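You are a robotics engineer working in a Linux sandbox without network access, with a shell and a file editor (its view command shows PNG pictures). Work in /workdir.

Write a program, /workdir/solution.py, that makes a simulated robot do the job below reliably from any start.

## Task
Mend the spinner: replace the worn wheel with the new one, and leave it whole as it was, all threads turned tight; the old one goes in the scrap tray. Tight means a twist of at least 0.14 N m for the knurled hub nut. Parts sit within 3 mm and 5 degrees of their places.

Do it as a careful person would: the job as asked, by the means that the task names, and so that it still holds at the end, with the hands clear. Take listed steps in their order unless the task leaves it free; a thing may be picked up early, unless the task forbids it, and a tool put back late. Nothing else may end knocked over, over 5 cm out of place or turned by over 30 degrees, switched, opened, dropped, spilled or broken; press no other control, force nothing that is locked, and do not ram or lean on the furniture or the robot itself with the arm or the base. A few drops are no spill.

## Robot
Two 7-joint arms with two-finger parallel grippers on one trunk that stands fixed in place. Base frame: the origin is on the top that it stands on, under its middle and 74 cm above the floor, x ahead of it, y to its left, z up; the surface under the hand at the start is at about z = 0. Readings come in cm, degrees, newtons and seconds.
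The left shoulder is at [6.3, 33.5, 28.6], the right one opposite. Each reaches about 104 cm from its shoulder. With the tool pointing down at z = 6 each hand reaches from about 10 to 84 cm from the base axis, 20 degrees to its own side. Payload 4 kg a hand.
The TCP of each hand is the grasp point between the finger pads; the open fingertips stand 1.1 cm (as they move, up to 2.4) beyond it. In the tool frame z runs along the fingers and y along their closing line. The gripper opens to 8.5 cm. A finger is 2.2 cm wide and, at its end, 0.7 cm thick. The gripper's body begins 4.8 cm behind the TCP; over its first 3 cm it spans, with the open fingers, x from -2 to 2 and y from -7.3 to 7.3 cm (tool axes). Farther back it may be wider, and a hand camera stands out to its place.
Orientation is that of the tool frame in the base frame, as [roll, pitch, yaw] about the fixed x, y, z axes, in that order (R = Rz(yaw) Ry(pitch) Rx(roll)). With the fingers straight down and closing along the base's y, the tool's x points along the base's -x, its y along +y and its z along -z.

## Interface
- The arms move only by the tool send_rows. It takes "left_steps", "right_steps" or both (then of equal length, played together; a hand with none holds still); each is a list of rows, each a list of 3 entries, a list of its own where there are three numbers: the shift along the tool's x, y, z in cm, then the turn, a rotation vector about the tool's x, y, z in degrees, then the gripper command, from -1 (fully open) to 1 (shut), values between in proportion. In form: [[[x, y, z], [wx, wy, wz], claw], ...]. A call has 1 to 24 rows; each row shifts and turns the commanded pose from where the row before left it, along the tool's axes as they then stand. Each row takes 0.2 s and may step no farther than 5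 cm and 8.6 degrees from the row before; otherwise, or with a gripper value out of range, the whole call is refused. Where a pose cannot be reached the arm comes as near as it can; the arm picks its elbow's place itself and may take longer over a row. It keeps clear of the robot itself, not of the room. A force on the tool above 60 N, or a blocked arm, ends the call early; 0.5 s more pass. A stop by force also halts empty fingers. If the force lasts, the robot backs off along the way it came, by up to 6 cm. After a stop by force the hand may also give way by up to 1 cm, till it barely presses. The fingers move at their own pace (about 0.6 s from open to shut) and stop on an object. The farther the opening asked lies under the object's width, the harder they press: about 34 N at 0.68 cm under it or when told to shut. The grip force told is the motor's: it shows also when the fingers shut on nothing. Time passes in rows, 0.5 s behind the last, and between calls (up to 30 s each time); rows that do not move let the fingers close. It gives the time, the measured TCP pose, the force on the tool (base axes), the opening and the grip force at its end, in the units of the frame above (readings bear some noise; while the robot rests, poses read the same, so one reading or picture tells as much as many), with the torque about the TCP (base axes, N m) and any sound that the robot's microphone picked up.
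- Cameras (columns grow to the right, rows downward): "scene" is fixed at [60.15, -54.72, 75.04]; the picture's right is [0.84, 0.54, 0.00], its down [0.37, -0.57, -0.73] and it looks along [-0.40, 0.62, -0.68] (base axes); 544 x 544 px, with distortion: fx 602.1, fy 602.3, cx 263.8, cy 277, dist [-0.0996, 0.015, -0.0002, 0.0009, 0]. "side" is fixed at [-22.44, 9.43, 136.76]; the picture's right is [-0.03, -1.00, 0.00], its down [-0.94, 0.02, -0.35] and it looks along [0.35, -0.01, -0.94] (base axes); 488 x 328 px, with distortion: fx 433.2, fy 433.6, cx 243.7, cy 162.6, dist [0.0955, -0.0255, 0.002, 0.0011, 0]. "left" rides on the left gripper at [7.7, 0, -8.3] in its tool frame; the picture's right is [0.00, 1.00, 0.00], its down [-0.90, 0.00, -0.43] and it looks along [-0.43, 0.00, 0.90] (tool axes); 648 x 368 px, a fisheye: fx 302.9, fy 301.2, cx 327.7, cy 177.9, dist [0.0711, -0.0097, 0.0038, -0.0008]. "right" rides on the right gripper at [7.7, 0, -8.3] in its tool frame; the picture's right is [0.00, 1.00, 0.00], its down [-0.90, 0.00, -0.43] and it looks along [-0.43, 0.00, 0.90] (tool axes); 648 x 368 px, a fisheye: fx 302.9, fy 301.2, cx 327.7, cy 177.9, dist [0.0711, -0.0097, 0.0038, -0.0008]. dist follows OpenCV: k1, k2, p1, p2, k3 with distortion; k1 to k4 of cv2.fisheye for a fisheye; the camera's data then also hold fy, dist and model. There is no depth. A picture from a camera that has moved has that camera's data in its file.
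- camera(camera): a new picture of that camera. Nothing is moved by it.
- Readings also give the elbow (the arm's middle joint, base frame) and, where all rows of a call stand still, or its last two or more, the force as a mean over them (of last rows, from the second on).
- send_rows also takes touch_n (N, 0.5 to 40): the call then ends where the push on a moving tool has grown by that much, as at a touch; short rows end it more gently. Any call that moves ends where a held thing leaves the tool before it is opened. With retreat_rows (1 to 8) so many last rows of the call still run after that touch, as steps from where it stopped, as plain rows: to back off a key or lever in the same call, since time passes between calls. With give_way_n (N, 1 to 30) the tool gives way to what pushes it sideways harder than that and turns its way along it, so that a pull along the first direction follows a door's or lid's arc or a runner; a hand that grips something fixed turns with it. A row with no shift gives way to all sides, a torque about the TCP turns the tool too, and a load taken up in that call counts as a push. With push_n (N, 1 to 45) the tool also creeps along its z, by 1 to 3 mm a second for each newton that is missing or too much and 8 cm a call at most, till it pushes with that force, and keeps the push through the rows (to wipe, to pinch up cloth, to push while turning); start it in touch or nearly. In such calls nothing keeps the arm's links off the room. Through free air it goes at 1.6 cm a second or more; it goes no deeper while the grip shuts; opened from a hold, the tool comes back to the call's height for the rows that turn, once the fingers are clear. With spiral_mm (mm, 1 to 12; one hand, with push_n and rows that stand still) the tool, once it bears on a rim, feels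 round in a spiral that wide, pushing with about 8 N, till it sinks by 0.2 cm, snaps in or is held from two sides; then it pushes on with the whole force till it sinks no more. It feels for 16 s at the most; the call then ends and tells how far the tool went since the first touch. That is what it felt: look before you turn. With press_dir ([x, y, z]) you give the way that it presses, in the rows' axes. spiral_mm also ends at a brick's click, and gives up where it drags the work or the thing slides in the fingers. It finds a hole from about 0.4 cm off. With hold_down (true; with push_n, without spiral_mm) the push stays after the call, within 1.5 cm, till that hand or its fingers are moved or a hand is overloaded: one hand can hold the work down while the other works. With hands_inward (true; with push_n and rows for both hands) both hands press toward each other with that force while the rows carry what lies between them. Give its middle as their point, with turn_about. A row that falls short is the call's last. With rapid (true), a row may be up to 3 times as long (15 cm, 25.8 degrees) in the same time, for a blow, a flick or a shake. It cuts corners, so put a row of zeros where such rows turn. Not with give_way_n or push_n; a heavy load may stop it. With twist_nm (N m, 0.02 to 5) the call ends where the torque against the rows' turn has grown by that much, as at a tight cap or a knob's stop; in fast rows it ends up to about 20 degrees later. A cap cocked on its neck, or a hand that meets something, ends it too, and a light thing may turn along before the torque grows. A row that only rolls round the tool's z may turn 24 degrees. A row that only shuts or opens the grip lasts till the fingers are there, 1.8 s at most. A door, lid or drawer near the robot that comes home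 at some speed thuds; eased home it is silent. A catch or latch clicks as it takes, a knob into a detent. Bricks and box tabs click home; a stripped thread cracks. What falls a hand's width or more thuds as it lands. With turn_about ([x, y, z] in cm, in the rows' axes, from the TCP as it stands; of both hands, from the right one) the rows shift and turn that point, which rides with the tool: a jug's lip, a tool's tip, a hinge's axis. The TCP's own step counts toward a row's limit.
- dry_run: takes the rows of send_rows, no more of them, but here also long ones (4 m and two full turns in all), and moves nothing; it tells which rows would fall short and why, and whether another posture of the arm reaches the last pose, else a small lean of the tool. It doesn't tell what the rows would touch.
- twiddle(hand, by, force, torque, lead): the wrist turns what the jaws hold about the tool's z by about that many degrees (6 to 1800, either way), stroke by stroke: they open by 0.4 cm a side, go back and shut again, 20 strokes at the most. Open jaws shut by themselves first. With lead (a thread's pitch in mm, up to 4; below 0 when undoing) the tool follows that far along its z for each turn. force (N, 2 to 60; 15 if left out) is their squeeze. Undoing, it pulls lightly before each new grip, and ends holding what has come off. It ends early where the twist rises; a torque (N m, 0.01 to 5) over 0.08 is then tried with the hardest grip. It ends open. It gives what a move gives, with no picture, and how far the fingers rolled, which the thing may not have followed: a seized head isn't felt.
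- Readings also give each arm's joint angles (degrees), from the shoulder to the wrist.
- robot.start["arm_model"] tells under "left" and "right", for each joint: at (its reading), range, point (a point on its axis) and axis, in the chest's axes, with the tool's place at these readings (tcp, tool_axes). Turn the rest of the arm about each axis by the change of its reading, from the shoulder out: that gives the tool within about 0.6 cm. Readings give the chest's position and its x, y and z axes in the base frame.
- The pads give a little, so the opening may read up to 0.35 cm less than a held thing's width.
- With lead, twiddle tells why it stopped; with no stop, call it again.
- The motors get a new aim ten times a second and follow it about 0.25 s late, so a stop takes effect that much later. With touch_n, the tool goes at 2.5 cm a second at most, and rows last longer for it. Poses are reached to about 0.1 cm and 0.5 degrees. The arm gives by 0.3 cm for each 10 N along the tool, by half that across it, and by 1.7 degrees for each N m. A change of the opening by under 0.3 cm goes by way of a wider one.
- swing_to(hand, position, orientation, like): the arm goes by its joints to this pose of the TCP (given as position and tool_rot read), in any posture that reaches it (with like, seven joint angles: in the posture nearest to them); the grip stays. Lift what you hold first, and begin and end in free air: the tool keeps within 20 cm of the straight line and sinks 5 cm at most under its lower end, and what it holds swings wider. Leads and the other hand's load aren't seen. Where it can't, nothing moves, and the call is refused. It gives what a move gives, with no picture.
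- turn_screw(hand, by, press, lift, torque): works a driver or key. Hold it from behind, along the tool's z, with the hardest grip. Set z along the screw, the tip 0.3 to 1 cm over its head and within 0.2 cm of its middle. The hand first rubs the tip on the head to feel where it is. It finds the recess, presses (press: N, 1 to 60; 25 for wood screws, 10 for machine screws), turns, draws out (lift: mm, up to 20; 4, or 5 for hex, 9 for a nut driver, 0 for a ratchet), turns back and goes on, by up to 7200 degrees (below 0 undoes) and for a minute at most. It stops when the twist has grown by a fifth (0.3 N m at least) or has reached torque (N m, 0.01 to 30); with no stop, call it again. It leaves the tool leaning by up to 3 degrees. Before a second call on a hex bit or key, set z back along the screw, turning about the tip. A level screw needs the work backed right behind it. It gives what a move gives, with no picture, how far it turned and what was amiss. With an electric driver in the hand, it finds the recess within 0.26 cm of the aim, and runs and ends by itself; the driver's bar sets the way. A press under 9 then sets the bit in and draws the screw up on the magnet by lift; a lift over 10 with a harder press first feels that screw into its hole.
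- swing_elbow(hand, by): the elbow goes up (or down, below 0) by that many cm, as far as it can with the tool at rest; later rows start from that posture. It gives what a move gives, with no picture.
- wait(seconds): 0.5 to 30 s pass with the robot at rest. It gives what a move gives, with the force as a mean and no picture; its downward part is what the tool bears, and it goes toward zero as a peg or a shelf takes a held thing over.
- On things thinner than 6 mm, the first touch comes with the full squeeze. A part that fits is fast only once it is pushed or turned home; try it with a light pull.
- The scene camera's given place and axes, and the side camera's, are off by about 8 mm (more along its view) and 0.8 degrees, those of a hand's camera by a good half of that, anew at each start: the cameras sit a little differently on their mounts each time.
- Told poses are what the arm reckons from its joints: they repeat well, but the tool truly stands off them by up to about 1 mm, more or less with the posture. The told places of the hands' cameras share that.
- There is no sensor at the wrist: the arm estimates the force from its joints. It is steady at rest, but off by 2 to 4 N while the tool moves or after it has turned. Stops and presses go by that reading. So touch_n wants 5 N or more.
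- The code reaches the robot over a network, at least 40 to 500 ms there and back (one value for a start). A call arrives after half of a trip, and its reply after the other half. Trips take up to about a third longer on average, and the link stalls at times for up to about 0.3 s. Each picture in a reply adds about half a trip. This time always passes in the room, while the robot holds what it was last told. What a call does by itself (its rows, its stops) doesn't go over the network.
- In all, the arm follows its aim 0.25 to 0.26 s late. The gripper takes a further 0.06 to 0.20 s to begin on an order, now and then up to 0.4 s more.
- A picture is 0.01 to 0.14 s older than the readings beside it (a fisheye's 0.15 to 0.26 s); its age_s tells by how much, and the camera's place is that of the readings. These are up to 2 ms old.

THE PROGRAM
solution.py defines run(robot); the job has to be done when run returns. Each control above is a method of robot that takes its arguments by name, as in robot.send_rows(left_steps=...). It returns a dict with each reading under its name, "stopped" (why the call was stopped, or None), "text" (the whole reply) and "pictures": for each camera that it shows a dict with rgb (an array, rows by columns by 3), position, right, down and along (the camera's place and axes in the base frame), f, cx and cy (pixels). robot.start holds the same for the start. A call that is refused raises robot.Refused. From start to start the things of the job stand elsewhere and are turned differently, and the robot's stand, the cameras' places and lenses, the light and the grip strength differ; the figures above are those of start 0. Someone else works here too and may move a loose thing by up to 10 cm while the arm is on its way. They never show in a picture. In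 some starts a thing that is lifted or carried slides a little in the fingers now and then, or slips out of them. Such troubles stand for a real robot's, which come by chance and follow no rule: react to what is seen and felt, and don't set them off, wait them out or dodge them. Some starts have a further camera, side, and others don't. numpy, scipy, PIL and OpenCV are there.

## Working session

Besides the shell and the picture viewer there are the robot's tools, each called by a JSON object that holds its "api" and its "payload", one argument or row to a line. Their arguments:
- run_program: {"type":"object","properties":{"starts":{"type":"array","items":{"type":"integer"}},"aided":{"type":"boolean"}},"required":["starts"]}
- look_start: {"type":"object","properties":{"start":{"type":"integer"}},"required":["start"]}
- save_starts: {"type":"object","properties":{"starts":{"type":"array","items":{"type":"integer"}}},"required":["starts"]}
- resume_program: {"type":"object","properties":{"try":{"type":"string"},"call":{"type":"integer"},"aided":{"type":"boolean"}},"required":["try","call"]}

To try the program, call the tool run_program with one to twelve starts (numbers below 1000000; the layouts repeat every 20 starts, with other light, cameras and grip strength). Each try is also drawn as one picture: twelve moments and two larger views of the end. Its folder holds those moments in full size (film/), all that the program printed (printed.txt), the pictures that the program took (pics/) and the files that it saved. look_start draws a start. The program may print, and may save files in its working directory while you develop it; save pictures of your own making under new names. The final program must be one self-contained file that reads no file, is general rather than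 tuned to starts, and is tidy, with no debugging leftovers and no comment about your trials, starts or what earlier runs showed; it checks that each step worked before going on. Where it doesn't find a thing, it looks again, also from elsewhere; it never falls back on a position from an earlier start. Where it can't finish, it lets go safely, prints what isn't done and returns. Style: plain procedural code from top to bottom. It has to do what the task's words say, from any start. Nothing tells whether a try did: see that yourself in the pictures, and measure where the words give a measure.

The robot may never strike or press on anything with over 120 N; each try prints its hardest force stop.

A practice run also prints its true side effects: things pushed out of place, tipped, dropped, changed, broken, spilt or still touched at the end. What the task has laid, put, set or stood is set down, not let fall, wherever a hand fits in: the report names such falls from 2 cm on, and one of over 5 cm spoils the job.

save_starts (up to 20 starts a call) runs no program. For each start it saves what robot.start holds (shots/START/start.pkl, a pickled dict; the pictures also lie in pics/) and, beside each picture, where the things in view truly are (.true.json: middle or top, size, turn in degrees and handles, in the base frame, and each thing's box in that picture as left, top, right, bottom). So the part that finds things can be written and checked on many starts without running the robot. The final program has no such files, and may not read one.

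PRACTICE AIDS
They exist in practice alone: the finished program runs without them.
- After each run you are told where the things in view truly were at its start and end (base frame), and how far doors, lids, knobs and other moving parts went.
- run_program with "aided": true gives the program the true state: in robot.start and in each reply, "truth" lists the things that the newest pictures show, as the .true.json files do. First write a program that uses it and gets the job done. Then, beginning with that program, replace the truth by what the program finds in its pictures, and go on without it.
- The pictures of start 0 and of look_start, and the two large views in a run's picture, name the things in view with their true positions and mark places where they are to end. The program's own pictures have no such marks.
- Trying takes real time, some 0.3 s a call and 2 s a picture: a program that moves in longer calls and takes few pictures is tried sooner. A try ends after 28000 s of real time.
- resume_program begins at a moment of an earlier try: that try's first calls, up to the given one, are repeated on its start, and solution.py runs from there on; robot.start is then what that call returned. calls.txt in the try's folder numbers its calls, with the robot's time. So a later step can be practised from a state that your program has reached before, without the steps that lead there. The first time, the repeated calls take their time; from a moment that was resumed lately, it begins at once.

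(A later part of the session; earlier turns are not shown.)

```bash
cd /workdir && wc -l src/*.py && cat src/a_head.py && cat src/c_move.py
```

```text
   75 src/a_head.py
  276 src/b_see.py
  234 src/c_move.py
  456 src/d_job.py
 1041 total
"""Mend the spinner: swap its worn wheel for the new one.

The right hand takes off the cap, the nut and the bush and stands them on the table, lays the worn wheel in the
scrap tray, and then fits the new wheel, the bush, the nut and the cap.

Lengths are in cm and angles in degrees. A hand pose is [x, y, z, yaw, lean, roll] of the TCP, with the fingers
straight down at lean and roll 0. The place of a part is its middle, in the base frame.
"""
from contextlib import suppress
from types import SimpleNamespace

import cv2
import numpy as np
from scipy import ndimage
from scipy.optimize import least_squares
from scipy.spatial.transform import Rotation

UP = np.array([0.0, 0.0, 1.0])
STILL = (0.0, 0.0, 0.0)
COMPASS = np.array([[1, 0], [0.707, 0.707], [0, 1], [-0.707, 0.707]])
FINGERS_DOWN = Rotation.from_euler("y", 180, degrees=True)
CAMERA = np.array([7.7, 0.0, -8.3])     # in the tool frame
WRIST = np.array([0.0, 0.0, -31.0])     # in the tool frame
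CAMERA_LEAN = 25                        # at this lean the hand's camera looks straight down
SHOULDERS = np.array([[6.3, 33.5, 28.6], [6.3, -33.5, 28.6]])
STAND = np.array([[0, 0, 40, 4.5], [4, 0, 14, 4], [6.3, 33.5, 40, 6], [6.3, -33.5, 40, 6]])   # x, y, top, radius
TALL = 28                               # the height assumed for anything unknown
LOOKOUTS = [(30, 0, 49), (28, 13, 44), (18, 18, 42), (30, -14, 45)]    # camera places that overlook the table
TRAVEL_HEIGHT = 14                      # with the TCP this high, a held part clears the spinner
WORK_YAW = -120                         # the middle of the wrist's range
YAWS = range(WORK_YAW - 120, WORK_YAW + 136, 15)
LEANS = range(-45, 46, 15)
PLAY = 1.2                              # how much wider than a part the fingers open
STROKE = 192                            # one turning stroke on the nut
PITCH = 0.125                           # of the axle's thread
AXLE_TOP = 8.7
TIGHT = 0.2                             # N m; above the 0.14 asked for, as the reading is noisy
PLATE = SimpleNamespace(name="wheel clamp", colour="green", size=(16, 12), top=0.8, floor=0.8)
TRAY = SimpleNamespace(name="scrap tray", colour="yellow", size=(15, 12), top=2.5, floor=0.4)

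# seat: the height of a part's middle on the whole spinner.  push: the force that seats it.
# bite: how far the fingertips reach past the middle of its first solid.  slide: how far it can slide and stay held.
# ends_alike: it looks the same upside down.  sure: the likeness from which a search takes it as found.
# solids: (radius, bottom, top) of its body.  circles: (radius, height) of its edges.  paint: circles in its colour.
CAP = SimpleNamespace(
    name="hub cap", width=3.6, height=2.2, seat=8.0, push=15, bite=0.8, slide=1.35, ends_alike=False,
    colour="grey", sure=0.25, solids=[(1.77, -1.1, 1.08)], paint=[(1.2, 1.1)],
    circles=[(1.77, 1.08), (1.77, -1.1), (1.42, -1.1)])
NUT = SimpleNamespace(
    name="hub nut", width=2.6, height=1.0, seat=8.1, push=6, bite=0.33, slide=0.7, ends_alike=True,
    colour="grey", sure=0.25, solids=[(1.3, -0.5, 0.5)], paint=[(0.9, 0.5)],
    circles=[(0.42, 0.5), (1.3, 0.5), (1.3, -0.5), (0.42, -0.5)])
BUSH = SimpleNamespace(
    name="bush", width=2.15, height=1.8, seat=6.7, push=8, bite=0.25, slide=0.65, ends_alike=False,
    colour="yellow", sure=0.3, solids=[(1.08, 0.1, 0.9), (0.66, -0.9, 0.1)], paint=[(0.7, 0.6), (0.45, -0.4)],
    circles=[(0.42, 0.9), (1.08, 0.9), (1.08, 0.1), (0.66, -0.85), (0.42, -0.9)])
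NEW_WHEEL = SimpleNamespace(
    name="new wheel", width=5.6, height=2.0, seat=5.8, push=8, bite=0.68, slide=1.2, ends_alike=True,
    colour="red", sure=0.45, solids=[(2.78, -0.3, 0.3), (2.5, -1.0, 1.0)], paint=[(2.35, 0.8)],
    circles=[(radius, side) for radius in (0.83, 1.55, 1.8, 2.04) for side in (1.0, -1.0)] + [(2.78, 0.0)])
WORN_WHEEL = SimpleNamespace(**{**vars(NEW_WHEEL), "name": "worn wheel", "colour": "brown"})
CAP_MOUTH = SimpleNamespace(**{**vars(CAP), "solids": [], "circles": CAP.circles[-1:]})
PARTS = (CAP, NUT, BUSH, WORN_WHEEL, NEW_WHEEL)


class Slipped(Exception):
    """A part is no longer in the fingers, or not where it was left."""


class Stuck(Exception):
    """The job cannot go on."""


class OutOfReach(Stuck):
    """The arm cannot get to a pose from the posture it is in."""


# ---------------------------------------------------------------- moving the hand

def rotation_of(pose):
    return Rotation.from_euler("ZYX", pose[3:], degrees=True) * FINGERS_DOWN


def pose_of(place, rotation):
    yaw, lean, roll = (rotation * FINGERS_DOWN).as_euler("ZYX", degrees=True)
    return np.array([*place, (yaw - WORK_YAW + 180) % 360 + WORK_YAW - 180, lean, roll])


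def pose_for(place, point, yaw, lean=0.0):
    """The hand pose that brings a point of the tool frame to this place."""
    pose = np.array([*place, yaw, lean, 0.0])
    pose[:3] -= rotation_of(pose).apply(point)
    return pose


def at_height(pose, height):
    return np.array([*pose[:2], height, *pose[3:]])


def raised(pose, rise):
    return at_height(pose, pose[2] + rise)


def aloft(pose, height=TRAVEL_HEIGHT):
    """The pose brought up to at least this height, and upright if it leans steeply."""
    return np.array([*pose[:2], max(pose[2], height), pose[3], pose[4] * (abs(pose[4]) < 33), pose[5]])


def measured(job):
    rotation = Rotation.from_euler("xyz", job.reading["right_tool_rot"], degrees=True)
    return pose_of(job.reading["right_position"], rotation)


def tip_reach(opening):
    """How far the fingertips stand beyond the TCP."""
    return np.interp(opening, [2, 3.6, 5.6, 7, 8.5], [2.43, 2.31, 1.98, 1.63, 1.11])


def row(job, shift=STILL, turn=STILL):
    return [[float(v) for v in shift], [float(v) for v in turn], float(1 - 2 * job.opening / 8.5)]


def rows_through(job, poses, shift, turn=8.0, ease=False):
    """Rows from the commanded pose through these poses, in steps no longer than shift and turn."""
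    path = [job.pose]
    for goal in poses:
        change = goal - path[-1]
        count = int(max(np.linalg.norm(change[:3]) / shift, np.linalg.norm(change[3:]) / turn)) + 1
        path += list(np.linspace(path[-1], goal, count + 1)[1:])
    if ease:
        path[-1:] = [path[-1] + left * (path[-2] - path[-1]) for left in (0.4, 0.1, 0, 0)]
    rows = []
    for start, goal in zip(path, path[1:]):
        back = rotation_of(start).inv()
        rows.append(row(job, back.apply(goal[:3] - start[:3]), (back * rotation_of(goal)).as_rotvec(degrees=True)))
    return rows


def roll_rows(job, degrees, step=16):
    """Rows that roll the hand about its fingers, clockwise as seen from above."""
    count = int(abs(degrees) / step) + 1
    return [row(job, turn=[0, 0, degrees / count])] * count


def send(job, rows, **options):
    """Play rows and keep track of the commanded pose, from which the next rows count. Returns why they stopped."""
    for first in range(0, len(rows), 24):
        batch = rows[first:first + 24]
        place, rotation = job.pose[:3], rotation_of(job.pose)
        last_held = held_place(job) if job.held else None
        for shift, turn, _ in batch:
            place, rotation = place + rotation.apply(shift), rotation * Rotation.from_rotvec(turn, degrees=True)
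        job.reading = job.robot.send_rows(right_steps=batch, **options)
        cut_short = job.reading["stopped"] or "push_n" in options or "out of reach" in job.reading["text"]
        job.pose = measured(job) if cut_short else pose_of(place, rotation)
        if job.held and job.reading["right_gripper_width"] < job.held.width - 0.5:
            job.places[job.held.part.name], job.held = (last_held + held_place(job)) / 2, None
            raise Slipped
        if job.reading["stopped"]:
            return job.reading["stopped"]
    return None


def move(job, *poses, step=4.0):
    """Go through these poses in free air and come to rest."""
    stopped = send(job, rows_through(job, poses, step, ease=True))
    job.pose = (job.pose + measured(job)) / 2
    if stopped or np.linalg.norm(measured(job)[:3] - poses[-1][:3]) > 1.5:
        raise OutOfReach(f"the hand did not get where it was sent ({stopped or 'out of reach'})")


def route(job, goal):
    """The way to a pose: straight if it is near, else up, across and down, with a steep lean only at the ends."""
    if distance(goal, job.pose) < 1.5 and np.abs(goal[3:] - job.pose[3:]).max() < 5:
        return [at_height(goal, max(goal[2], job.pose[2])), goal]
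    in_place = job.held and distance(goal, job.pose) < 6 and distance(goal, job.axle) > 11
    height = 7 if in_place else TRAVEL_HEIGHT
    return [aloft(job.pose, height), aloft(goal, height), goal]


def travel(job, goal):
    move(job, *route(job, goal), step=2.0 if job.held else 4.0)


def reachable(job, goal):
    return "fall short" not in job.robot.dry_run(right_steps=rows_through(job, route(job, goal), 10.0, 25.0))["text"]


def set_opening(job, opening):
    job.opening = opening
    send(job, [row(job)])


def feel_down(job, height, beyond=0.0, step=0.25):
    """Lower the TCP to this height, or a little beyond, till something bears it. Returns how far above it ended."""
    for _ in range(4):
        before = job.pose[2]
        stopped = send(job, rows_through(job, [at_height(job.pose, height - beyond)], step), touch_n=5.5)
        if not stopped or job.pose[2] < height + 0.12 or before - job.pose[2] < 0.12:
            break
    return measured(job)[2] - height


def clear_the_table(job):
    """Raise both hands, and swing the left one out of the way."""
    rises = {hand: max(42 - job.reading[hand + "_position"][2], 0) for hand in ("left", "right")}
    count = int(max(rises.values()) / 4.5) + 1
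    steps = {}
    for hand, rise in rises.items():
        rotation = Rotation.from_euler("xyz", job.reading[hand + "_tool_rot"], degrees=True)
        steps[hand + "_steps"] = [row(job, rotation.inv().apply(UP * rise / count))] * count
    job.robot.send_rows(**steps)
    job.reading = job.robot.swing_to(hand="left", position=[32, 43, 52], orientation=[180, 0, 0],
                                     like=[-20, 0, 0, 65, 0, 115, 0])
    job.pose = measured(job)


def overlook(job, lookout):
    """Take a picture of the table from high above."""
    pose = pose_for(lookout, CAMERA, 0, CAMERA_LEAN)
    if job.pose[2] < 25:
        send(job, rows_through(job, [aloft(job.pose, 30)], 4.0))
    orientation = rotation_of(pose).as_euler("xyz", degrees=True)
    try:
        job.reading = job.robot.swing_to(hand="right", position=pose[:3].tolist(), orientation=orientation.tolist(),
                                         like=[35, 25, -10, 55, -15, 110, 130])
    except job.robot.Refused:
        send(job, rows_through(job, [pose], 4.0, ease=True))
    job.pose = measured(job)
    set_opening(job, 0)
    return look(job)


# ---------------------------------------------------------------- room for the hand

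def clamp_columns(job):
    """The axle, the inner wheel, the fork and the clamp's block, as upright columns: x, y, top, radius."""
    ahead = job.plate.sides[0] * np.sign(job.plate.sides[0] @ (job.plate.middle - job.axle))
    clamp = np.array([[0, 0, AXLE_TOP, 0.4], [0, 0, 4, 2.8], [4, -1, 4.6, 1.5],
                      [7.3, -3, 5.2, 2.2], [7.3, 0, 5.2, 2.2]])
    clamp[:, :2] = job.axle + clamp[:, :2] @ [ahead, [-ahead[1], ahead[0]]]
    return clamp


def known_obstacles(job, but=None):
    """The clamp with its plate, the tray and the spinner's parts, as columns."""
    columns = list(clamp_columns(job))
    for thing, radius in ((job.plate, 0.8), (job.tray, 0.4)):
        corner = np.array(thing.size) / 2 - radius
        for u in np.linspace(-1, 1, 13):
            for v in np.linspace(-1, 1, 11):
                top = thing.top if max(abs(u), abs(v)) == 1 else thing.floor
                columns.append([*(thing.middle + corner * [u, v] @ thing.sides), top, radius])
    for part in PARTS:
        if part is not but:
            columns.append([*(job.places[part.name] + half_height(part, job.axes[part.name]) * UP), part.width / 2])
    return np.array(columns)


def obstacles(job, but):
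    return np.vstack([known_obstacles(job, but), job.walls, STAND])


def clearance(pose, opening, columns):
    """The least gap between the hand, modelled as balls, and the columns that reach above its fingertips."""
    side, tip = opening / 2, tip_reach(opening)
    finger = np.array([[0.65, side + 0.35, tip - 0.45, 0.45], [-0.65, side + 0.35, tip - 0.45, 0.45],
                       [0, side + 0.4, tip - 2, 1.0], [0, side + 1.2, -2, 1.5], [0, 5.3, -6, 2.2]])
    body = [[0, 0, -7, 3], [0, 0, -11, 4.5], [0, 0, -17, 4.5], [0, 0, -23, 4.5], [*WRIST, 7],
            [7.7, 0, -10, 2.7], [-5, 0, -11, 2.5]]
    balls = np.vstack([finger, finger * [1, -1, 1, 1], body])
    centres = pose[:3] + rotation_of(pose).apply(balls[:, :3])
    columns = columns[columns[:, 2] > centres[:, 2].min() - 0.5]
    beside = np.linalg.norm(centres[:, None, :2] - columns[:, :2], axis=-1) - columns[:, 3]
    above = centres[:, 2:] - columns[:, 2]
    return (np.hypot(beside.clip(0), above.clip(0)) - balls[:, 3:]).min(initial=10)


def drawback(pose, opening, columns):
    """How much speaks against a pose: little room, a cramped or stretched arm, a wrist turned far from its middle."""
    room = clearance(pose, opening, columns)
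    stretch = np.linalg.norm(pose[:3] + rotation_of(pose).apply(WRIST) - SHOULDERS[1])
    strain = 5 * max(26 - stretch, stretch - 65, 0) + ((pose[3] - WORK_YAW) / 100) ** 2
    return max(2 - room, 0) + 60 * max(0.25 - room, 0) + strain


def choose_pose(job, poses, opening, part, cost=lambda pose: abs(pose[4]) / 5):
    """Of these hand poses, the one in reach with the least drawback and cost."""
    columns = obstacles(job, part)
    for pose in sorted(poses, key=lambda pose: drawback(pose, opening, columns) + cost(pose)):
        if reachable(job, pose):
            return pose
    raise OutOfReach(f"no hand pose in reach serves for the {part.name}")


def free_spots(job, part):
    """Bare spots near the axle where the upright hand has room all round; the best first."""
    columns = obstacles(job, part)
    gaps = np.linalg.norm(job.table[:, None] - columns[:, :2], axis=-1) - columns[:, 3]
    wanted = np.interp(columns[:, 2], [1, 2.5, 9, 14], [5, 5.5, 10, 13]) + max(part.width / 2 - 2, 0)
    cramped = (1 - gaps / wanted).clip(0).max(1)
    reaches = np.linalg.norm(job.table[:, None] - SHOULDERS[:, :2], axis=-1)
    awkward = np.abs(reaches - reaches.clip([20, 26], [np.inf, 62])).sum(1)
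    cost = np.linalg.norm(job.table - job.axle, axis=1) + 20 * cramped + 150 * cramped ** 2 + 8 * awkward
    spots = []
    for _ in range(6):
        spots.append(job.table[cost.argmin()])
        cost[np.linalg.norm(job.table - spots[-1], axis=1) < 7] = np.inf
    return np.array(spots)
```

```bash
cd /workdir && sed -n 1,420p src/d_job.py
```

```text
# ---------------------------------------------------------------- finding a part again

def look_round(job, part, spot):
    """Take pictures of a spot from three sides, as far as the hand gets round it."""
    views = []
    job.opening = 8.5
    for side in (WORK_YAW + 90, WORK_YAW, WORK_YAW - 90):
        poses = [pose_for([*spot[:2], 1], [-2, 0, away], side + aside, lean)
                 for away in (13, 19, 30) for aside in (-30, 0, 30) for lean in (0, 15, -15)]
        with suppress(OutOfReach):
            travel(job, choose_pose(job, poses, job.opening, part,
                                    lambda pose: pose[2] / 2 + abs(pose[3] - side) / 15 + abs(pose[4]) / 5))
        views.append(look(job))
    return views


def settled(axis):
    """A measured axis, made exactly upright or level where it nearly is."""
    if abs(axis[2]) > 0.97:
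        return np.sign(axis[2]) * UP
    return unit(axis * [1, 1, 0]) if abs(axis[2]) < 0.25 else axis


def felt_on_axle(job, part):
    """Feel for the part's top with the fingertips astride the axle, and note its height. Tells whether it is there."""
    job.opening = max(part.width / 2 - 0.3, 1.3)
    pose = pose_for([*job.axle, part.seat + part.height / 2], [0, 0, tip_reach(job.opening)], job.pose[3])
    move(job, at_height(pose, job.pose[2]), at_height(pose, min(job.pose[2], TRAVEL_HEIGHT)))
    proud = feel_down(job, pose[2], beyond=0.5, step=0.3)
    job.places[part.name], job.axes[part.name] = np.append(job.axle, part.seat + proud), UP
    return proud > -0.25


def search(job, part):
    """Find a part that has slipped or been moved: on the axle, near where it was last, then all over the table."""
    last = job.places[part.name]
    if distance(last, job.axle) < 10 and felt_on_axle(job, part):
        return
    for spot, radius in ((last, 20), (last, 80), (job.axle, 20), (job.tray.middle, 14)):
        near = radius < 80
        views = look_round(job, part, spot) if near else [overlook(job, lookout) for lookout in LOOKOUTS]
        for score, place, axis in suspects(job, views, part, spot, radius):
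            if not near or distance(place, spot) > (7 if score > part.sure + 0.15 else 2):
                closer = suspects(job, look_round(job, part, place), part, place, 4)
                score, place, axis = closer[0] if closer else (0, place, axis)
            if score > part.sure:
                turned = part.ends_alike and axis @ job.axes[part.name] < 0
                job.places[part.name], job.axes[part.name] = place, settled(-axis if turned else axis)
                return
    raise Stuck(f"the {part.name} cannot be found")


def see_again(job, part):
    """Measure the place of a part just under the hand. Tells whether it was seen there."""
    place, score = fit([look(job)], part, job.places[part.name], 1.5, axis=job.axes[part.name])
    if score > 0.36:
        job.places[part.name] = place
    return score > 0.36


# ---------------------------------------------------------------- taking and leaving a part

def on_axle(job, part):
    place = job.places[part.name]
    return distance(place, job.axle) < 0.5 and place[2] > 4


def pinch(part, axis, yaw):
    """The width that fingers at this yaw close on, and the way from the part's middle to where they do."""
    if abs(axis @ [-np.sin(np.radians(yaw)), np.cos(np.radians(yaw)), 0]) > 0.7:
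        return part.height, np.zeros(3)
    radius, bottom, top = part.solids[0]
    return 2 * radius, (bottom + top) / 2 * axis


def off_ground(pose, opening, ground):
    """The pose, raised if a corner of the fingers would touch the ground."""
    corners = rotation_of(pose).apply([[side, 0, tip_reach(opening)] for side in (-1.1, 1.1)])
    return raised(pose, max(ground + 0.1 - pose[2] - corners[:, 2].min(), 0))


def grip_pose(part, place, axis, yaw, lean):
    """The hand pose that grips a part; leaning fingers take a low one with their lower corners."""
    width, offset = pinch(part, axis, yaw)
    bite = part.bite + 0.25 * (abs(axis[2]) < 0.7)
    for aside in np.array([0, 0.3, 0.6, 0.85]) * -np.sign(lean):
        pose = pose_for(place + offset, [aside, 0, tip_reach(width) - bite], yaw, lean)
        clear = off_ground(pose, width, place[2] - half_height(part, axis))
        if clear[2] == pose[2]:
            break
    return clear


def grip_poses(part, place, axis):
    """All hand poses in which the fingers close across the part's axis, or on the ends of a part on its side."""
    if abs(axis[2]) == 1:
        return [grip_pose(part, place, axis, yaw, lean) for yaw in YAWS for lean in LEANS]
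    heading = np.degrees(np.arctan2(axis[1], axis[0]))
    across, endwise = (np.arange(YAWS[0] + (heading + turn - YAWS[0]) % 180, YAWS[-1], 180) for turn in (0, 90))
    turns = [(yaw, lean) for yaw in across for lean in LEANS] + [(yaw, 0) for yaw in endwise if abs(axis[2]) < 0.5]
    return [grip_pose(part, place, axis, *turn) for turn in turns]


def righting(part, pose, axis):
    """For a part taken in this pose: the lean at which to set it down, and the quarter turns it then still lacks."""
    x, y, z = rotation_of(pose).inv().apply(axis)
    lean = np.degrees(np.arctan2(x, -z)) if abs(y) < 0.7 else 89.9
    if part in (NEW_WHEEL, WORN_WHEEL):
        lean = (lean + 90) % 180 - 90
    lacking = int(np.ceil((abs(lean) - LEANS[-1] - 3) / 90))
    return lean - 90 * np.sign(lean) * lacking, lacking


def held_place(job):
    pose = measured(job)
    return pose[:3] + rotation_of(pose).apply(job.held.point)


def close_on(job, part):
    """Shut the fingers and note how the part lies in them. Tells whether they closed on it."""
    axis = job.axes[part.name]
    lean, lacking = righting(part, job.pose, axis)
    set_opening(job, 0)
    pose, width = measured(job), job.reading["right_gripper_width"]
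    back = rotation_of(pose).inv()
    if -0.35 < width - pinch(part, axis, pose[3])[0] < 0.2:
        job.held = SimpleNamespace(part=part, width=width, lean=lean, lacking=lacking, axis=back.apply(axis),
                                   point=back.apply(job.places[part.name] - pose[:3]) * [1, 0, 1])
    return job.held is not None


def let_go(job, part):
    """Open the fingers and raise them clear of the part."""
    if job.held:
        job.places[part.name] = held_place(job)
        job.axes[part.name] = settled(rotation_of(job.pose).apply(job.held.axis))
    job.held = None
    set_opening(job, part.width + PLAY)
    move(job, raised(job.pose, 2 * half_height(part, job.axes[part.name]) + 1), step=1.5)


def reach_round(job, part, lean):
    """Bring the open fingers round a part, if possible in a new way and so that it will stand upright at this lean."""
    place, axis = job.places[part.name], job.axes[part.name]

    def cost(pose):
        upright_at, lacking = righting(part, pose, axis)
        tries = sum((np.abs(pose - other) < [1.5, 1.5, 1.5, 25, 10, 10]).all() for other in job.tried)
        return 15 * lacking + 12 * tries + min(abs(upright_at - lean), 20) / 4 + abs(pose[4]) / 15

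    job.opening = part.width + PLAY
    pose = choose_pose(job, grip_poses(part, place, axis), job.opening, part, cost)
    job.tried.append(pose)
    above = raised(pose, 2 * half_height(part, axis) + 1)
    while above[2] < TRAVEL_HEIGHT and clearance(above, job.opening, obstacles(job, part)) < 0.8:
        above = raised(above, 1)
    travel(job, above)
    if not on_axle(job, part):
        if abs(axis[2]) == 1 and not see_again(job, part) and len(job.tried) == 1:
            raise Slipped
        if distance(place, job.places[part.name]) > 0.8:
            return False
        pose = grip_pose(part, job.places[part.name], axis, *pose[3:5])
        job.opening = pinch(part, axis, pose[3])[0] + PLAY
        move(job, at_height(pose, above[2]))
    if feel_down(job, pose[2], step=0.4) < part.slide / 2:
        return True
    move(job, above, step=1.5)
    return False


def take(job, part, lean):
    """Take a part from the axle or from wherever it lies. Tells whether it is in the fingers."""
    threaded = on_axle(job, part)
    if threaded and part is NUT:
        unscrew_nut(job)
    elif not reach_round(job, part, lean):
        return False
    if not close_on(job, part):
        let_go(job, part)
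        raise Slipped
    if threaded:
        move(job, raised(job.pose, max(AXLE_TOP + 0.8 + part.height / 2 - held_place(job)[2], 0)), step=0.4)
    return True


def set_down(job, part, spots):
    """Carry the held part to the handiest of these spots and leave it there. Tells whether there was room."""
    held, columns = job.held, obstacles(job, part)
    rest = (part.width if held.lacking == 1 else part.height) / 2

    def cost(pose):
        place = pose[:3] + rotation_of(pose).apply(held.point)
        rank = np.linalg.norm(spots - place[:2], axis=1).argmin()
        if not held.lacking:
            return 3 * rank
        axis = settled(rotation_of(pose).apply(held.axis))
        return 3 * rank + min(drawback(grip, part.width + PLAY, columns) + 25 * righting(part, grip, axis)[1]
                              for grip in grip_poses(part, np.append(place[:2], rest), axis) if grip[4] % 45 == 0)

    poses = [off_ground(pose_for([*spot, ground + rest], held.point, yaw, held.lean), held.width, ground)
             for spot, ground in zip(spots, ground_at(job, spots)) for yaw in YAWS]
    pose = choose_pose(job, poses, part.width + PLAY, part, cost)
    travel(job, raised(pose, 3.0))
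    if feel_down(job, pose[2] + part.slide, step=0.5) > 0.15:
        job.walls = np.vstack([job.walls, [*held_place(job), 2]])
        return False
    feel_down(job, pose[2], beyond=0.6, step=0.12)
    let_go(job, part)
    job.places[part.name][2] = ground_at(job, job.places[part.name]) + rest
    if held.lacking or abs(held.lean) > 33 or not see_again(job, part):
        search(job, part)
    return True


# ---------------------------------------------------------------- the nut's thread

def regrip_nut(job, yaw):
    """Open the fingers, roll back to this yaw, and line up with the nut."""
    job.opening, job.held = NUT.width + PLAY, None
    send(job, [row(job)] + roll_rows(job, job.pose[3] - yaw))
    move(job, grip_pose(NUT, job.places[NUT.name], UP, yaw, 0))


def turn_nut(job, degrees, step=16, **options):
    """Grip the nut, turn it, and note its new height. Returns why the turn stopped early, if it did."""
    job.opening, before = 0, job.pose[3]
    stopped = send(job, [row(job)] + roll_rows(job, degrees, step) + [row(job)], **options)
    if job.reading["right_gripper_width"] < NUT.width - 0.35:
        let_go(job, NUT)
        raise Slipped
    height = job.places[NUT.name][2] + PITCH * (job.pose[3] - before) / 360
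    job.places[NUT.name] = np.append(job.axle, np.clip(height, NUT.seat, AXLE_TOP + 0.2))
    return stopped


def nut_is_free(job):
    """Tell by a light pull whether the gripped nut is off its thread. If so, it is left lifted a little."""
    before = measured(job)[2]
    send(job, [row(job, [0, 0, -0.25])])
    return measured(job)[2] - before > 0.13 and not send(job, [row(job, [0, 0, -0.15])] * 3, touch_n=6)


def unscrew_nut(job):
    """Undo the nut stroke by stroke until it follows a light pull."""
    job.opening = NUT.width + PLAY
    pose = grip_pose(NUT, job.places[NUT.name], UP, WORK_YAW - STROKE / 2, 0)
    travel(job, raised(pose, 2))
    feel_down(job, pose[2], step=0.4)
    for _ in range(30):
        turn_nut(job, -STROKE)
        before = measured(job)[2]
        if nut_is_free(job):
            job.places[NUT.name][2] += measured(job)[2] - before
            return
        regrip_nut(job, pose[3])
    raise Stuck("the hub nut does not come off")


def borne_twist(job):
    """The most twist that the nut bears, from the drop in the torque each time the fingers let go of it.

    The twist rises and falls every 30 degrees as the fingers slip over the knurls; two such rounds are averaged.
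    """
    twists = []
    for _ in range(8):
        turn_nut(job, 7.5, step=4)
        wound_up = job.reading["right_ft_torque"][2]
        set_opening(job, NUT.width + 0.6)
        twists.append(wound_up - job.reading["right_ft_torque"][2])
    return np.reshape(twists, (2, 4)).mean(0).max()


def screw_nut(job):
    """Turn the nut, held on the start of its thread, until it is tight. Tells whether the thread took."""
    yaw = job.pose[3]
    job.places[NUT.name] = held_place(job)
    if job.places[NUT.name][2] < NUT.seat + 0.35:   # only a nut that is upside down slides over the thread
        job.held.axis *= -1
        return False
    turn_nut(job, STROKE, push_n=5)
    send(job, [row(job, [0, 0, -0.3])])     # takes the push off
    if nut_is_free(job):
        return False
    for _ in range(22):
        down = job.places[NUT.name][2] <= NUT.seat
        regrip_nut(job, yaw)
        turn_nut(job, STROKE - 60 * down)
        if down and borne_twist(job) > TIGHT:
            return True
    raise Stuck("the hub nut does not turn tight")


# ---------------------------------------------------------------- the steps

def survey(job):
    """Find the spinner, the tray, the new wheel and the free table, and learn how the camera sits."""
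    cap = wheel = None
    views = []
    for lookout in LOOKOUTS:
        views.append(overlook(job, lookout))
        job.plate = job.plate or find_rectangle(views[-1], PLATE)
        cap = find_cap(views[-1], job.plate) if job.plate else None
        if cap is not None:
            break
    else:
        raise Stuck("the spinner cannot be found")

    sightings = []
    job.opening = 8.5
    for point, yaw in (([4, 7, 14], -30), ([0.5, 0, 3], -30), ([0.5, 0, 3], -120), ([0.5, 0, 3], -210),
                       ([4, -6, 8], -180)):
        move(job, pose_for(cap, point, yaw))
        view = look(job)
        place, score = fit([view], CAP, cap, 2.0, depth=1.5)
        if score > 0.3:
            sightings.append((view, place))
    if len(sightings) < 4:
        raise Stuck("the hub cap cannot be made out from near")
    job.mount, job.axle = calibrate(sightings)

    job.plate = find_rectangle(remount(views[-1], job.mount), PLATE) or job.plate
    for k, lookout in enumerate(LOOKOUTS):
        view = remount(views[k], job.mount) if k < len(views) else overlook(job, lookout)
        job.tray = job.tray or find_rectangle(view, TRAY)
        wheel = find_new_wheel(view, job.plate) if wheel is None else wheel
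        if job.tray and wheel is not None:
            break
    else:
        raise Stuck("the new wheel or the scrap tray cannot be found")
    job.places = {part.name: np.append(job.axle, part.seat) for part in PARTS}
    job.axes = {part.name: UP for part in PARTS}
    job.places[NEW_WHEEL.name] = wheel
    job.first_views = [remount(view, job.mount) for view in views + [view for view, _ in sightings]]
    job.table, job.walls = map_table(job, job.first_views[0])


def park(job, part):
    """Leave the held part on a free spot of the table. Tells whether it stands upright."""
    for _ in range(4):
        if set_down(job, part, free_spots(job, part)):
            return job.axes[part.name][2] == 1
    raise Stuck(f"there is no room to set the {part.name} down")


def in_tray(job, part):
    """Look for the tray anew, and tell whether the part is seen in it."""
    for lookout in LOOKOUTS:
        view = overlook(job, lookout)
        tray = find_rectangle(view, TRAY)
        if tray:
            job.tray = tray
            place, score = fit([view], part, [*tray.middle, TRAY.floor + part.height / 2], 5)
            return score > 0.3 and within(tray, place, -part.width / 2 + 0.5)
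    raise Stuck("the scrap tray cannot be found")


def scrap(job, part):
    """Lay the held part in the scrap tray. Tells whether it lies there."""
    if not set_down(job, part, job.tray.middle[None]):
        park(job, part)
    return in_tray(job, part)


def tray_lean(job, part):
    """The lean that the hand needs to reach into the tray."""
    place = np.append(job.tray.middle, TRAY.floor + part.height / 2)
    return choose_pose(job, grip_poses(part, place, UP), part.width + PLAY, part)[4]


def lower_onto_axle(job, part):
    """Lower the held part over the axle, feeling round where it catches. Tells whether it got to its height."""
    goal = job.pose[2] + (AXLE_TOP + 0.2 if part is NUT else part.seat) - held_place(job)[2]
    for leeway in (0.17, part.slide, part.slide, part.slide):
        if feel_down(job, goal, beyond=0.3) < leeway:
            send(job, [row(job)] * 3, push_n=part.push)
            return True
        send(job, [row(job)] * 2, push_n=part.push, spiral_mm=4)
    return False


def mount(job, part):
    """Fit the held part on the axle; one that won't go on is set down for a new grip. Tells whether it sits."""
    yaw = WORK_YAW + STROKE / 2 if part is NUT else WORK_YAW
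    travel(job, pose_for([*job.axle, AXLE_TOP + 0.7 + part.slide + part.height / 2], job.held.point, yaw))
    if not lower_onto_axle(job, part) or (part is NUT and not screw_nut(job)):
        move(job, at_height(job.pose, TRAVEL_HEIGHT), step=0.5)
        park(job, part)
        return False
    let_go(job, part)
    if not felt_on_axle(job, part):
        raise Slipped
    return job.places[part.name][2] < part.seat + 0.13


def bring(job, part, deliver):
    """Take a part and deliver it, beginning again whenever it slips, has been moved or needs a better grip."""
    job.tried, lost, twisted = [], False, False
    for _ in range(25):
        try:
            if twisted:
                twisted = False
                overlook(job, LOOKOUTS[0])
            if lost:
                search(job, part)
                lost = False
                if deliver is scrap and within(job.tray, job.places[part.name], -2.5):
                    return
            lean = tray_lean(job, part) if deliver is scrap else 0
            if not (job.held or take(job, part, lean)):
                continue
            if job.held.lacking or abs(job.held.lean - lean) > 3:
                if park(job, part) and deliver is park:
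                    return
            elif deliver(job, part):
                return
        except Slipped:
            lost = True
```

```bash
cd /workdir && sed -n 420,460p src/d_job.py && cat src/b_see.py
```

```text
            lost = True
            set_opening(job, min(job.reading["right_gripper_width"] + 0.6, 8.5))
            send(job, rows_through(job, [aloft(job.pose)], 3.0))
        except OutOfReach:
            twisted = True
    raise Stuck(f"the {part.name} could not be brought to its place")


def withdraw(job):
    """Stand down whatever is still held, and take the hand clear."""
    held, job.held = job.held, None
    if held:
        feel_down(job, 2.0)
    set_opening(job, min(job.reading["right_gripper_width"] + PLAY, 8.5))
    send(job, rows_through(job, [aloft(job.pose, 25)], 2.0))


def run(robot):
    job = SimpleNamespace(robot=robot, reading=robot.start, opening=8.5, held=None, mount=np.zeros(6),
                          plate=None, tray=None)
    job.pose = measured(job)
    steps = [("take off", park, CAP), ("take off", park, NUT), ("take off", park, BUSH), ("scrap", scrap, WORN_WHEEL),
             ("fit", mount, NEW_WHEEL), ("fit", mount, BUSH), ("screw on", mount, NUT), ("fit", mount, CAP)]
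    try:
        clear_the_table(job)
        survey(job)
        while steps:
            _, deliver, part = steps[0]
            bring(job, part, deliver)
            steps.pop(0)
            if not steps and not in_tray(job, WORN_WHEEL):
                steps.append(("scrap", scrap, WORN_WHEEL))
        print("The spinner is mended and the worn wheel lies in the scrap tray.")
    except (Stuck, robot.Refused) as trouble:
        print(f"Stopped: {trouble}.")
        print("Not done: " + ", ".join(f"{verb} the {part.name}" for verb, _, part in steps) + ".")
    withdraw(job)


# ---------------------------------------------------------------- pictures

def make_view(picture, mount):
    """Prepare a hand camera's picture: its brightness slopes, its colour masks and its corrected place."""
    soft = cv2.GaussianBlur(np.asarray(picture["rgb"], np.float32), (0, 0), 1.0) + 5
    slopes = [cv2.Sobel(np.log(soft + 20), cv2.CV_32F, 1 - k, k) / 8 for k in (0, 1)]
    dull = soft[(soft.min(-1) > 0.6 * soft.max(-1)) & (soft.min(-1) > 40)]
    white = np.median(dull / dull.mean(-1, keepdims=True), 0) if len(dull) else 1
    r, g, b = np.moveaxis(soft / white, -1, 0)
    masks = {"red": (r > 1.7 * g) & (r > 1.5 * b) & (g < 1.6 * b),
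             "yellow": (g > 1.45 * b) & (r > 0.95 * g) & (r < 1.7 * g),
             "brown": (r > 1.15 * g) & (r < 1.9 * g) & (g > b) & (g < 1.6 * b),
             "green": (g > 1.15 * r) & (g > b),
             "grey": (r < 1.2 * g) & (g < 1.2 * b) & (g < 1.2 * r)}
    view = SimpleNamespace(picture=picture, slopes=slopes, masks={k: np.float32(m) for k, m in masks.items()},
                           told=np.array([picture["right"], picture["down"], picture["along"]], float))
    return remount(view, mount)


def remount(view, mount):
    """Correct a view by the shift and turn with which the camera truly sits on the hand."""
    axes = Rotation.from_rotvec(mount[3:], degrees=True).as_matrix() @ view.told
    return SimpleNamespace(**{**vars(view), "eye": view.picture["position"] + mount[:3] @ view.told, "axes": axes})


def look(job):
    return make_view(job.robot.camera(camera="right")["pictures"]["right"], job.mount)


def project(view, points):
    """The pixels at which the fisheye lens shows these points."""
    lens = view.picture
    x, y, z = np.moveaxis(np.float32(points - view.eye) @ np.float32(view.axes.T), -1, 0)
    radius = np.hypot(x, y) + 1e-6
    angle = np.arctan2(radius, z)
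    scale = angle * np.polyval(np.float32([*lens["dist"][::-1], 1]), angle ** 2) / radius
    return np.float32(np.stack([lens["cx"] + lens["f"] * scale * x, lens["cy"] + lens["fy"] * scale * y], -1))


def sample(image, pixels):
    return cv2.remap(image, pixels, None, cv2.INTER_LINEAR)


def unit(vectors):
    return vectors / (np.linalg.norm(vectors, axis=-1, keepdims=True) + 1e-9)


def distance(place, others):
    """The level distance from a place to another, or to the nearest of several."""
    return np.linalg.norm(np.asarray(others)[..., :2] - place[:2], axis=-1).min()


def spokes(axis, count):
    """Unit vectors spread evenly round an axis."""
    first = unit(np.cross(axis, [0.6, 0.5, 0.62]))
    angles = np.linspace(0, 2 * np.pi, count, endpoint=False)[:, None]
    return np.cos(angles) * first + np.sin(angles) * np.cross(axis, first)


def outline(part, eye, axis):
    """Points and tangents of a part's edges that an eye can see, all taken from the part's middle."""
    points, tangents = [], []
    for radius, height in part.circles:
        ring = spokes(axis, int(16 + 16 * radius))
        points.append(radius * ring + height * axis)
        tangents.append(np.cross(axis, ring))
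    flank = np.cross(axis, unit(eye))
    for radius, bottom, top in part.solids:
        for height in np.linspace(bottom, top, int(5 * (top - bottom) * np.linalg.norm(flank)) + 1)[1:-1]:
            points += [height * axis + radius * unit(flank), height * axis - radius * unit(flank)]
            tangents += [axis, axis]
    points, tangents = np.vstack(points), np.vstack(tangents)
    rays = points[:, None] + unit(eye - points)[:, None] * np.geomspace(0.08, 5, 24)[:, None]
    along, across = rays @ axis, np.linalg.norm(np.cross(rays, axis), axis=-1)
    seen = np.ones(len(points), bool)
    for radius, bottom, top in part.solids:
        seen &= ~((across < radius - 0.01) & (along > bottom + 0.01) & (along < top - 0.01)).any(1)
    return points[seen], tangents[seen]


def likeness(view, part, places, axis):
    """How well the part's colour and its edges in all directions match the picture at each of these nearby places."""
    middle = places.mean(0)
    points, tangents = outline(part, view.eye - middle, axis)
    strokes = project(view, middle + points + 0.1 * tangents) - project(view, middle + points)
    weights = np.linalg.norm(strokes, axis=1, keepdims=True) * (unit(strokes) @ COMPASS.T) ** 4
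    tx, ty = unit(strokes).T[..., None]
    pixels = project(view, places[:, None] + points)
    gx, gy = (sample(slope, pixels) for slope in view.slopes)
    across, along = (np.sqrt(slope ** 2 @ np.float32([1 / 3] * 3)) for slope in (gx * ty - gy * tx, gx * tx + gy * ty))
    edges = (across - 1.5 * along).clip(0) / (across + 0.02) @ np.float32(weights / weights.sum(0))
    paint = np.vstack([radius * spokes(axis, 12) + height * axis for radius, height in part.paint])
    halo = 0.8 * part.width * spokes(unit(view.eye - middle), 12)
    inside, outside = (sample(view.masks[part.colour], project(view, places[:, None] + ring)).mean(1)
                       for ring in (paint, halo))
    stands_out = (inside - 3 * outside).clip(0) * (part.colour != "grey")
    return edges.prod(1) ** 0.25 * (np.minimum(0.3 + inside, 1) + 0.3 * stands_out)


def fit(views, part, guess, span, depth=0.0, axis=UP):
    """The part's best place and its likeness in the views that show it best, three at most.

    The place lies within span of the guess sideways, and within depth along the first view's line of sight.
    """
    place, eye = np.array(guess, float), views[0].eye
    step = 1.5 * np.linalg.norm(place - eye) / views[0].picture["f"] * np.array([1, 1, 1.5 if views[1:] else 5])
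    reach = np.array([span, span, depth])
    for _ in range(3):
        counts = np.round(reach / step)
        shifts = step * np.stack(np.meshgrid(*(np.arange(-n, n + 1) for n in counts)), -1).reshape(-1, 3)
        places = place + shifts @ [[1, 0, 0], [0, 1, 0], unit(eye - place)]
        batches = np.array_split(places, len(places) // 4000 + 1)
        scores = np.block([[likeness(view, part, batch, axis) for batch in batches] for view in views])
        scores = np.sort(scores, axis=0)[-3:].mean(0)
        place = places[scores.argmax()]
        reach, step = np.minimum(reach, step), step / 3
    return place, scores.max()


def table_grid(cell, height=0.0):
    x, y = np.meshgrid(np.arange(-8, 56, cell), np.arange(-48, 48, cell), indexing="ij")
    return np.dstack([x, y, np.full_like(x, height)])


def patches(view, mask, height, gap):
    """The x, y points of each patch of a mask, taken to lie at this height, with gaps closed; largest first."""
    grid = table_grid(0.2, height)
    marked = sample(mask, project(view, grid)) > 0.5
    labels, count = ndimage.label(ndimage.maximum_filter(marked, round(gap / 0.2)))
    return sorted((grid[marked & (labels == k), :2] for k in range(1, count + 1)), key=len, reverse=True)


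def find_rectangle(view, thing):
    """The middle and the two side directions of the plate or the tray, or None if the view doesn't show it whole."""
    angles = np.radians(np.arange(180))
    frames = np.array([[np.cos(angles), np.sin(angles)], [-np.sin(angles), np.cos(angles)]]).transpose(2, 0, 1)
    for points in patches(view, view.masks[thing.colour], thing.top, 2.0)[:3]:
        spread = frames @ points.T
        low, high = spread.min(2, keepdims=True), spread.max(2, keepdims=True)
        right_size = np.abs((high - low)[..., 0] + 0.3 - thing.size).sum(1) < 2.5
        on_border = (np.minimum(spread - low, high - spread) < 0.5).sum((1, 2))
        best = (right_size * on_border).argmax()
        if right_size[best]:
            middle = (low + high)[best, :, 0] / 2 @ frames[best]
            return SimpleNamespace(**vars(thing), middle=middle, sides=frames[best])
    return None


def within(rectangle, points, margin=0.0):
    offsets = np.abs((points[..., :2] - rectangle.middle) @ rectangle.sides.T)
    return (offsets < np.array(rectangle.size) / 2 + margin).all(-1)


def find_cap(view, plate):
    place, score = fit([view], CAP, [*plate.middle, CAP.seat], 7)
    return place if score > 0.33 else None


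def find_new_wheel(view, plate):
    fits = [fit([view], NEW_WHEEL, [*points.mean(0), NEW_WHEEL.height / 2], 2.5)
            for points in patches(view, view.masks["red"], NEW_WHEEL.height, 1.0)[:8]]
    fits = [(place, score) for place, score in fits if score > 0.55 and not within(plate, place)]
    return max(fits, key=lambda found: found[1])[0] if fits else None


def calibrate(sightings):
    """The camera's true mount and the axle's x, y, from uncorrected sightings of the cap from several sides."""
    def errors(unknowns):
        mount, cap = unknowns[:6], np.append(unknowns[6:], CAP.seat)
        terms = [mount / 0.35]
        for view, place in sightings:
            true = remount(view, mount)
            seen = view.axes @ (place - view.eye)
            miss = true.axes @ (cap - true.eye) - seen
            terms += [np.cross(miss, unit(seen)) / 0.03, [miss @ unit(seen) / (0.001 * seen @ seen)]]
        return np.concatenate(terms)

    solution = least_squares(errors, np.append(np.zeros(6), sightings[0][1][:2]), loss="soft_l1", f_scale=2)
    if np.percentile(np.abs(solution.fun[6:]), 75) > 4:
        raise Stuck("the views of the hub cap do not agree")
    return solution.x[:6], solution.x[6:]


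def map_table(job, view):
    """The spots of the open table, and columns along the rim of whatever unknown things stand round it."""
    grid = table_grid(1.0)
    steepness = np.sqrt(sum(slope ** 2 for slope in view.slopes).mean(-1))
    sharp = np.float32(steepness > max(0.028, 4 * np.median(steepness)))
    marks = sample(cv2.blur(sharp, (5, 5)) + 1, project(view, grid)) - 1
    unknown, known = marks > 0.3, known_obstacles(job)
    for share in (0, 0.5, 1):
        scale = view.eye[2] / (view.eye[2] - share * known[:, 2])
        hidden = view.eye[:2] + scale[:, None] * (known[:, :2] - view.eye[:2])
        unknown &= (np.linalg.norm(grid[..., None, :2] - hidden, axis=-1) - scale * known[:, 3]).min(-1) > 2.3
    labels, _ = ndimage.label(ndimage.distance_transform_edt(~unknown & (marks > -0.1)) > 2.5)
    table = labels == np.bincount(labels[labels > 0]).argmax()
    rim = grid[unknown & (ndimage.distance_transform_edt(~table) < 4.5), :2]
    return grid[table, :2], np.c_[rim, np.tile([TALL, 0], (len(rim), 1))]


def ground_at(job, places):
    return np.maximum(within(job.plate, places) * PLATE.floor, within(job.tray, places) * TRAY.floor)


def half_height(part, axis):
    """How high the middle of a part lies over its lowest point."""
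    return max(radius * np.linalg.norm(axis[:2]) - end * axis[2] for radius, *ends in part.solids for end in ends)


def resting_axes(part):
    """The ways in which a part can come to rest: upright, on its side at any heading, or upside down."""
    return [UP, *spokes(UP, 24)[:12]] if part.ends_alike else [UP, *spokes(UP, 16), -UP]


def old_likeness(job, part, place, axis):
    """How much a place looked like a part of the spinner before that was taken apart."""
    return 0 if part is NEW_WHEEL else fit(job.first_views, part, place, 0.2, 0.3, axis)[1]


def matches(job, views, part, around, radius):
    """Places and axes near a spot with which the part is like something new in two views; the likest first."""
    step = views[0].eye[2] / 150
    tile = step * np.stack(np.meshgrid(range(-15, 15), range(-15, 15), 0), -1).reshape(-1, 3)
    found = []
    for middle in table_grid(28 * step).reshape(-1, 3):
        if distance(middle, around) > radius or distance(middle, job.table) > 20 * step:
            continue
        for axis in resting_axes(part):
            places = middle + tile + np.outer(ground_at(job, middle + tile) + half_height(part, axis), UP)
            scores = np.reshape([likeness(view, part, places, axis) for view in views], (-1, 30, 30))
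            scores = np.sqrt(np.sort(ndimage.maximum_filter(scores, (1, 3, 3)), axis=0)[-2:].prod(0))
            score, place = scores.max(), places[scores.argmax()]
            if score < 0.1:
                break
            if score > 0.22 and distance(place, job.table) < 2.5 < distance(place, clamp_columns(job)):
                found.append((score - old_likeness(job, part, place, axis), place, axis))
    return [(place, axis) for score, place, axis in sorted(found, key=lambda one: -one[0]) if score > 0.17]


def make_out(views, part, guess, axis):
    """The likeness, place and axis with which the part best explains a match, also if it leans on something."""
    place, score = fit(views, part, guess, 0.5, 0.3, axis)
    for nudge in (0.3, 0.2, 0.12, 0.06):
        for tilted in unit(axis + nudge * spokes(axis, 6)):
            shifted, tilted_score = fit(views, part, place, 0.2, 0.3, tilted)
            if tilted_score > score + 0.004 and shifted[2] > half_height(part, tilted) - 0.2:
                score, place, axis = tilted_score, shifted, tilted
    return score, place, axis


def suspects(job, views, part, around, radius):
    """The few things near a spot that are more like this part than like another: likeness, place and axis of each."""
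    guesses, found, distinct = [], [], []
    for guess, axis in matches(job, views, part, around, radius):
        if len(guesses) < 9 and sum(distance(guess, other) < part.width for other in guesses) < 3:
            guesses.append(guess)
            score, place, axis = make_out(views, part, guess, axis)
            if all(fit(views, other, place, 1.2, 1.0)[1] < score + 0.05 for other in PARTS if other is not part):
                found.append((score - old_likeness(job, part, place, axis), place, axis))
    for score, place, axis in sorted(found, key=lambda one: -one[0]):
        if all(distance(place, other) > part.width for _, other, _ in distinct):
            distinct.append((score, place, cap_axis(views, place, axis) if part is CAP else axis))
    return distinct


def cap_axis(views, place, axis):
    """The axis or its reverse, whichever points from the cap's open end to its closed one."""
    votes = 0
    for view in views:
        facing = unit(view.eye - place) @ axis
        seen_at, score = fit([view], CAP, place, 0.3, axis=axis)
        if abs(facing) > 0.3 and score > 0.35:
            votes -= facing * (fit([view], CAP_MOUTH, seen_at, 0.1, axis=-np.sign(facing) * axis)[1] - 0.52)
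    return axis if votes >= 0 else -axis
```

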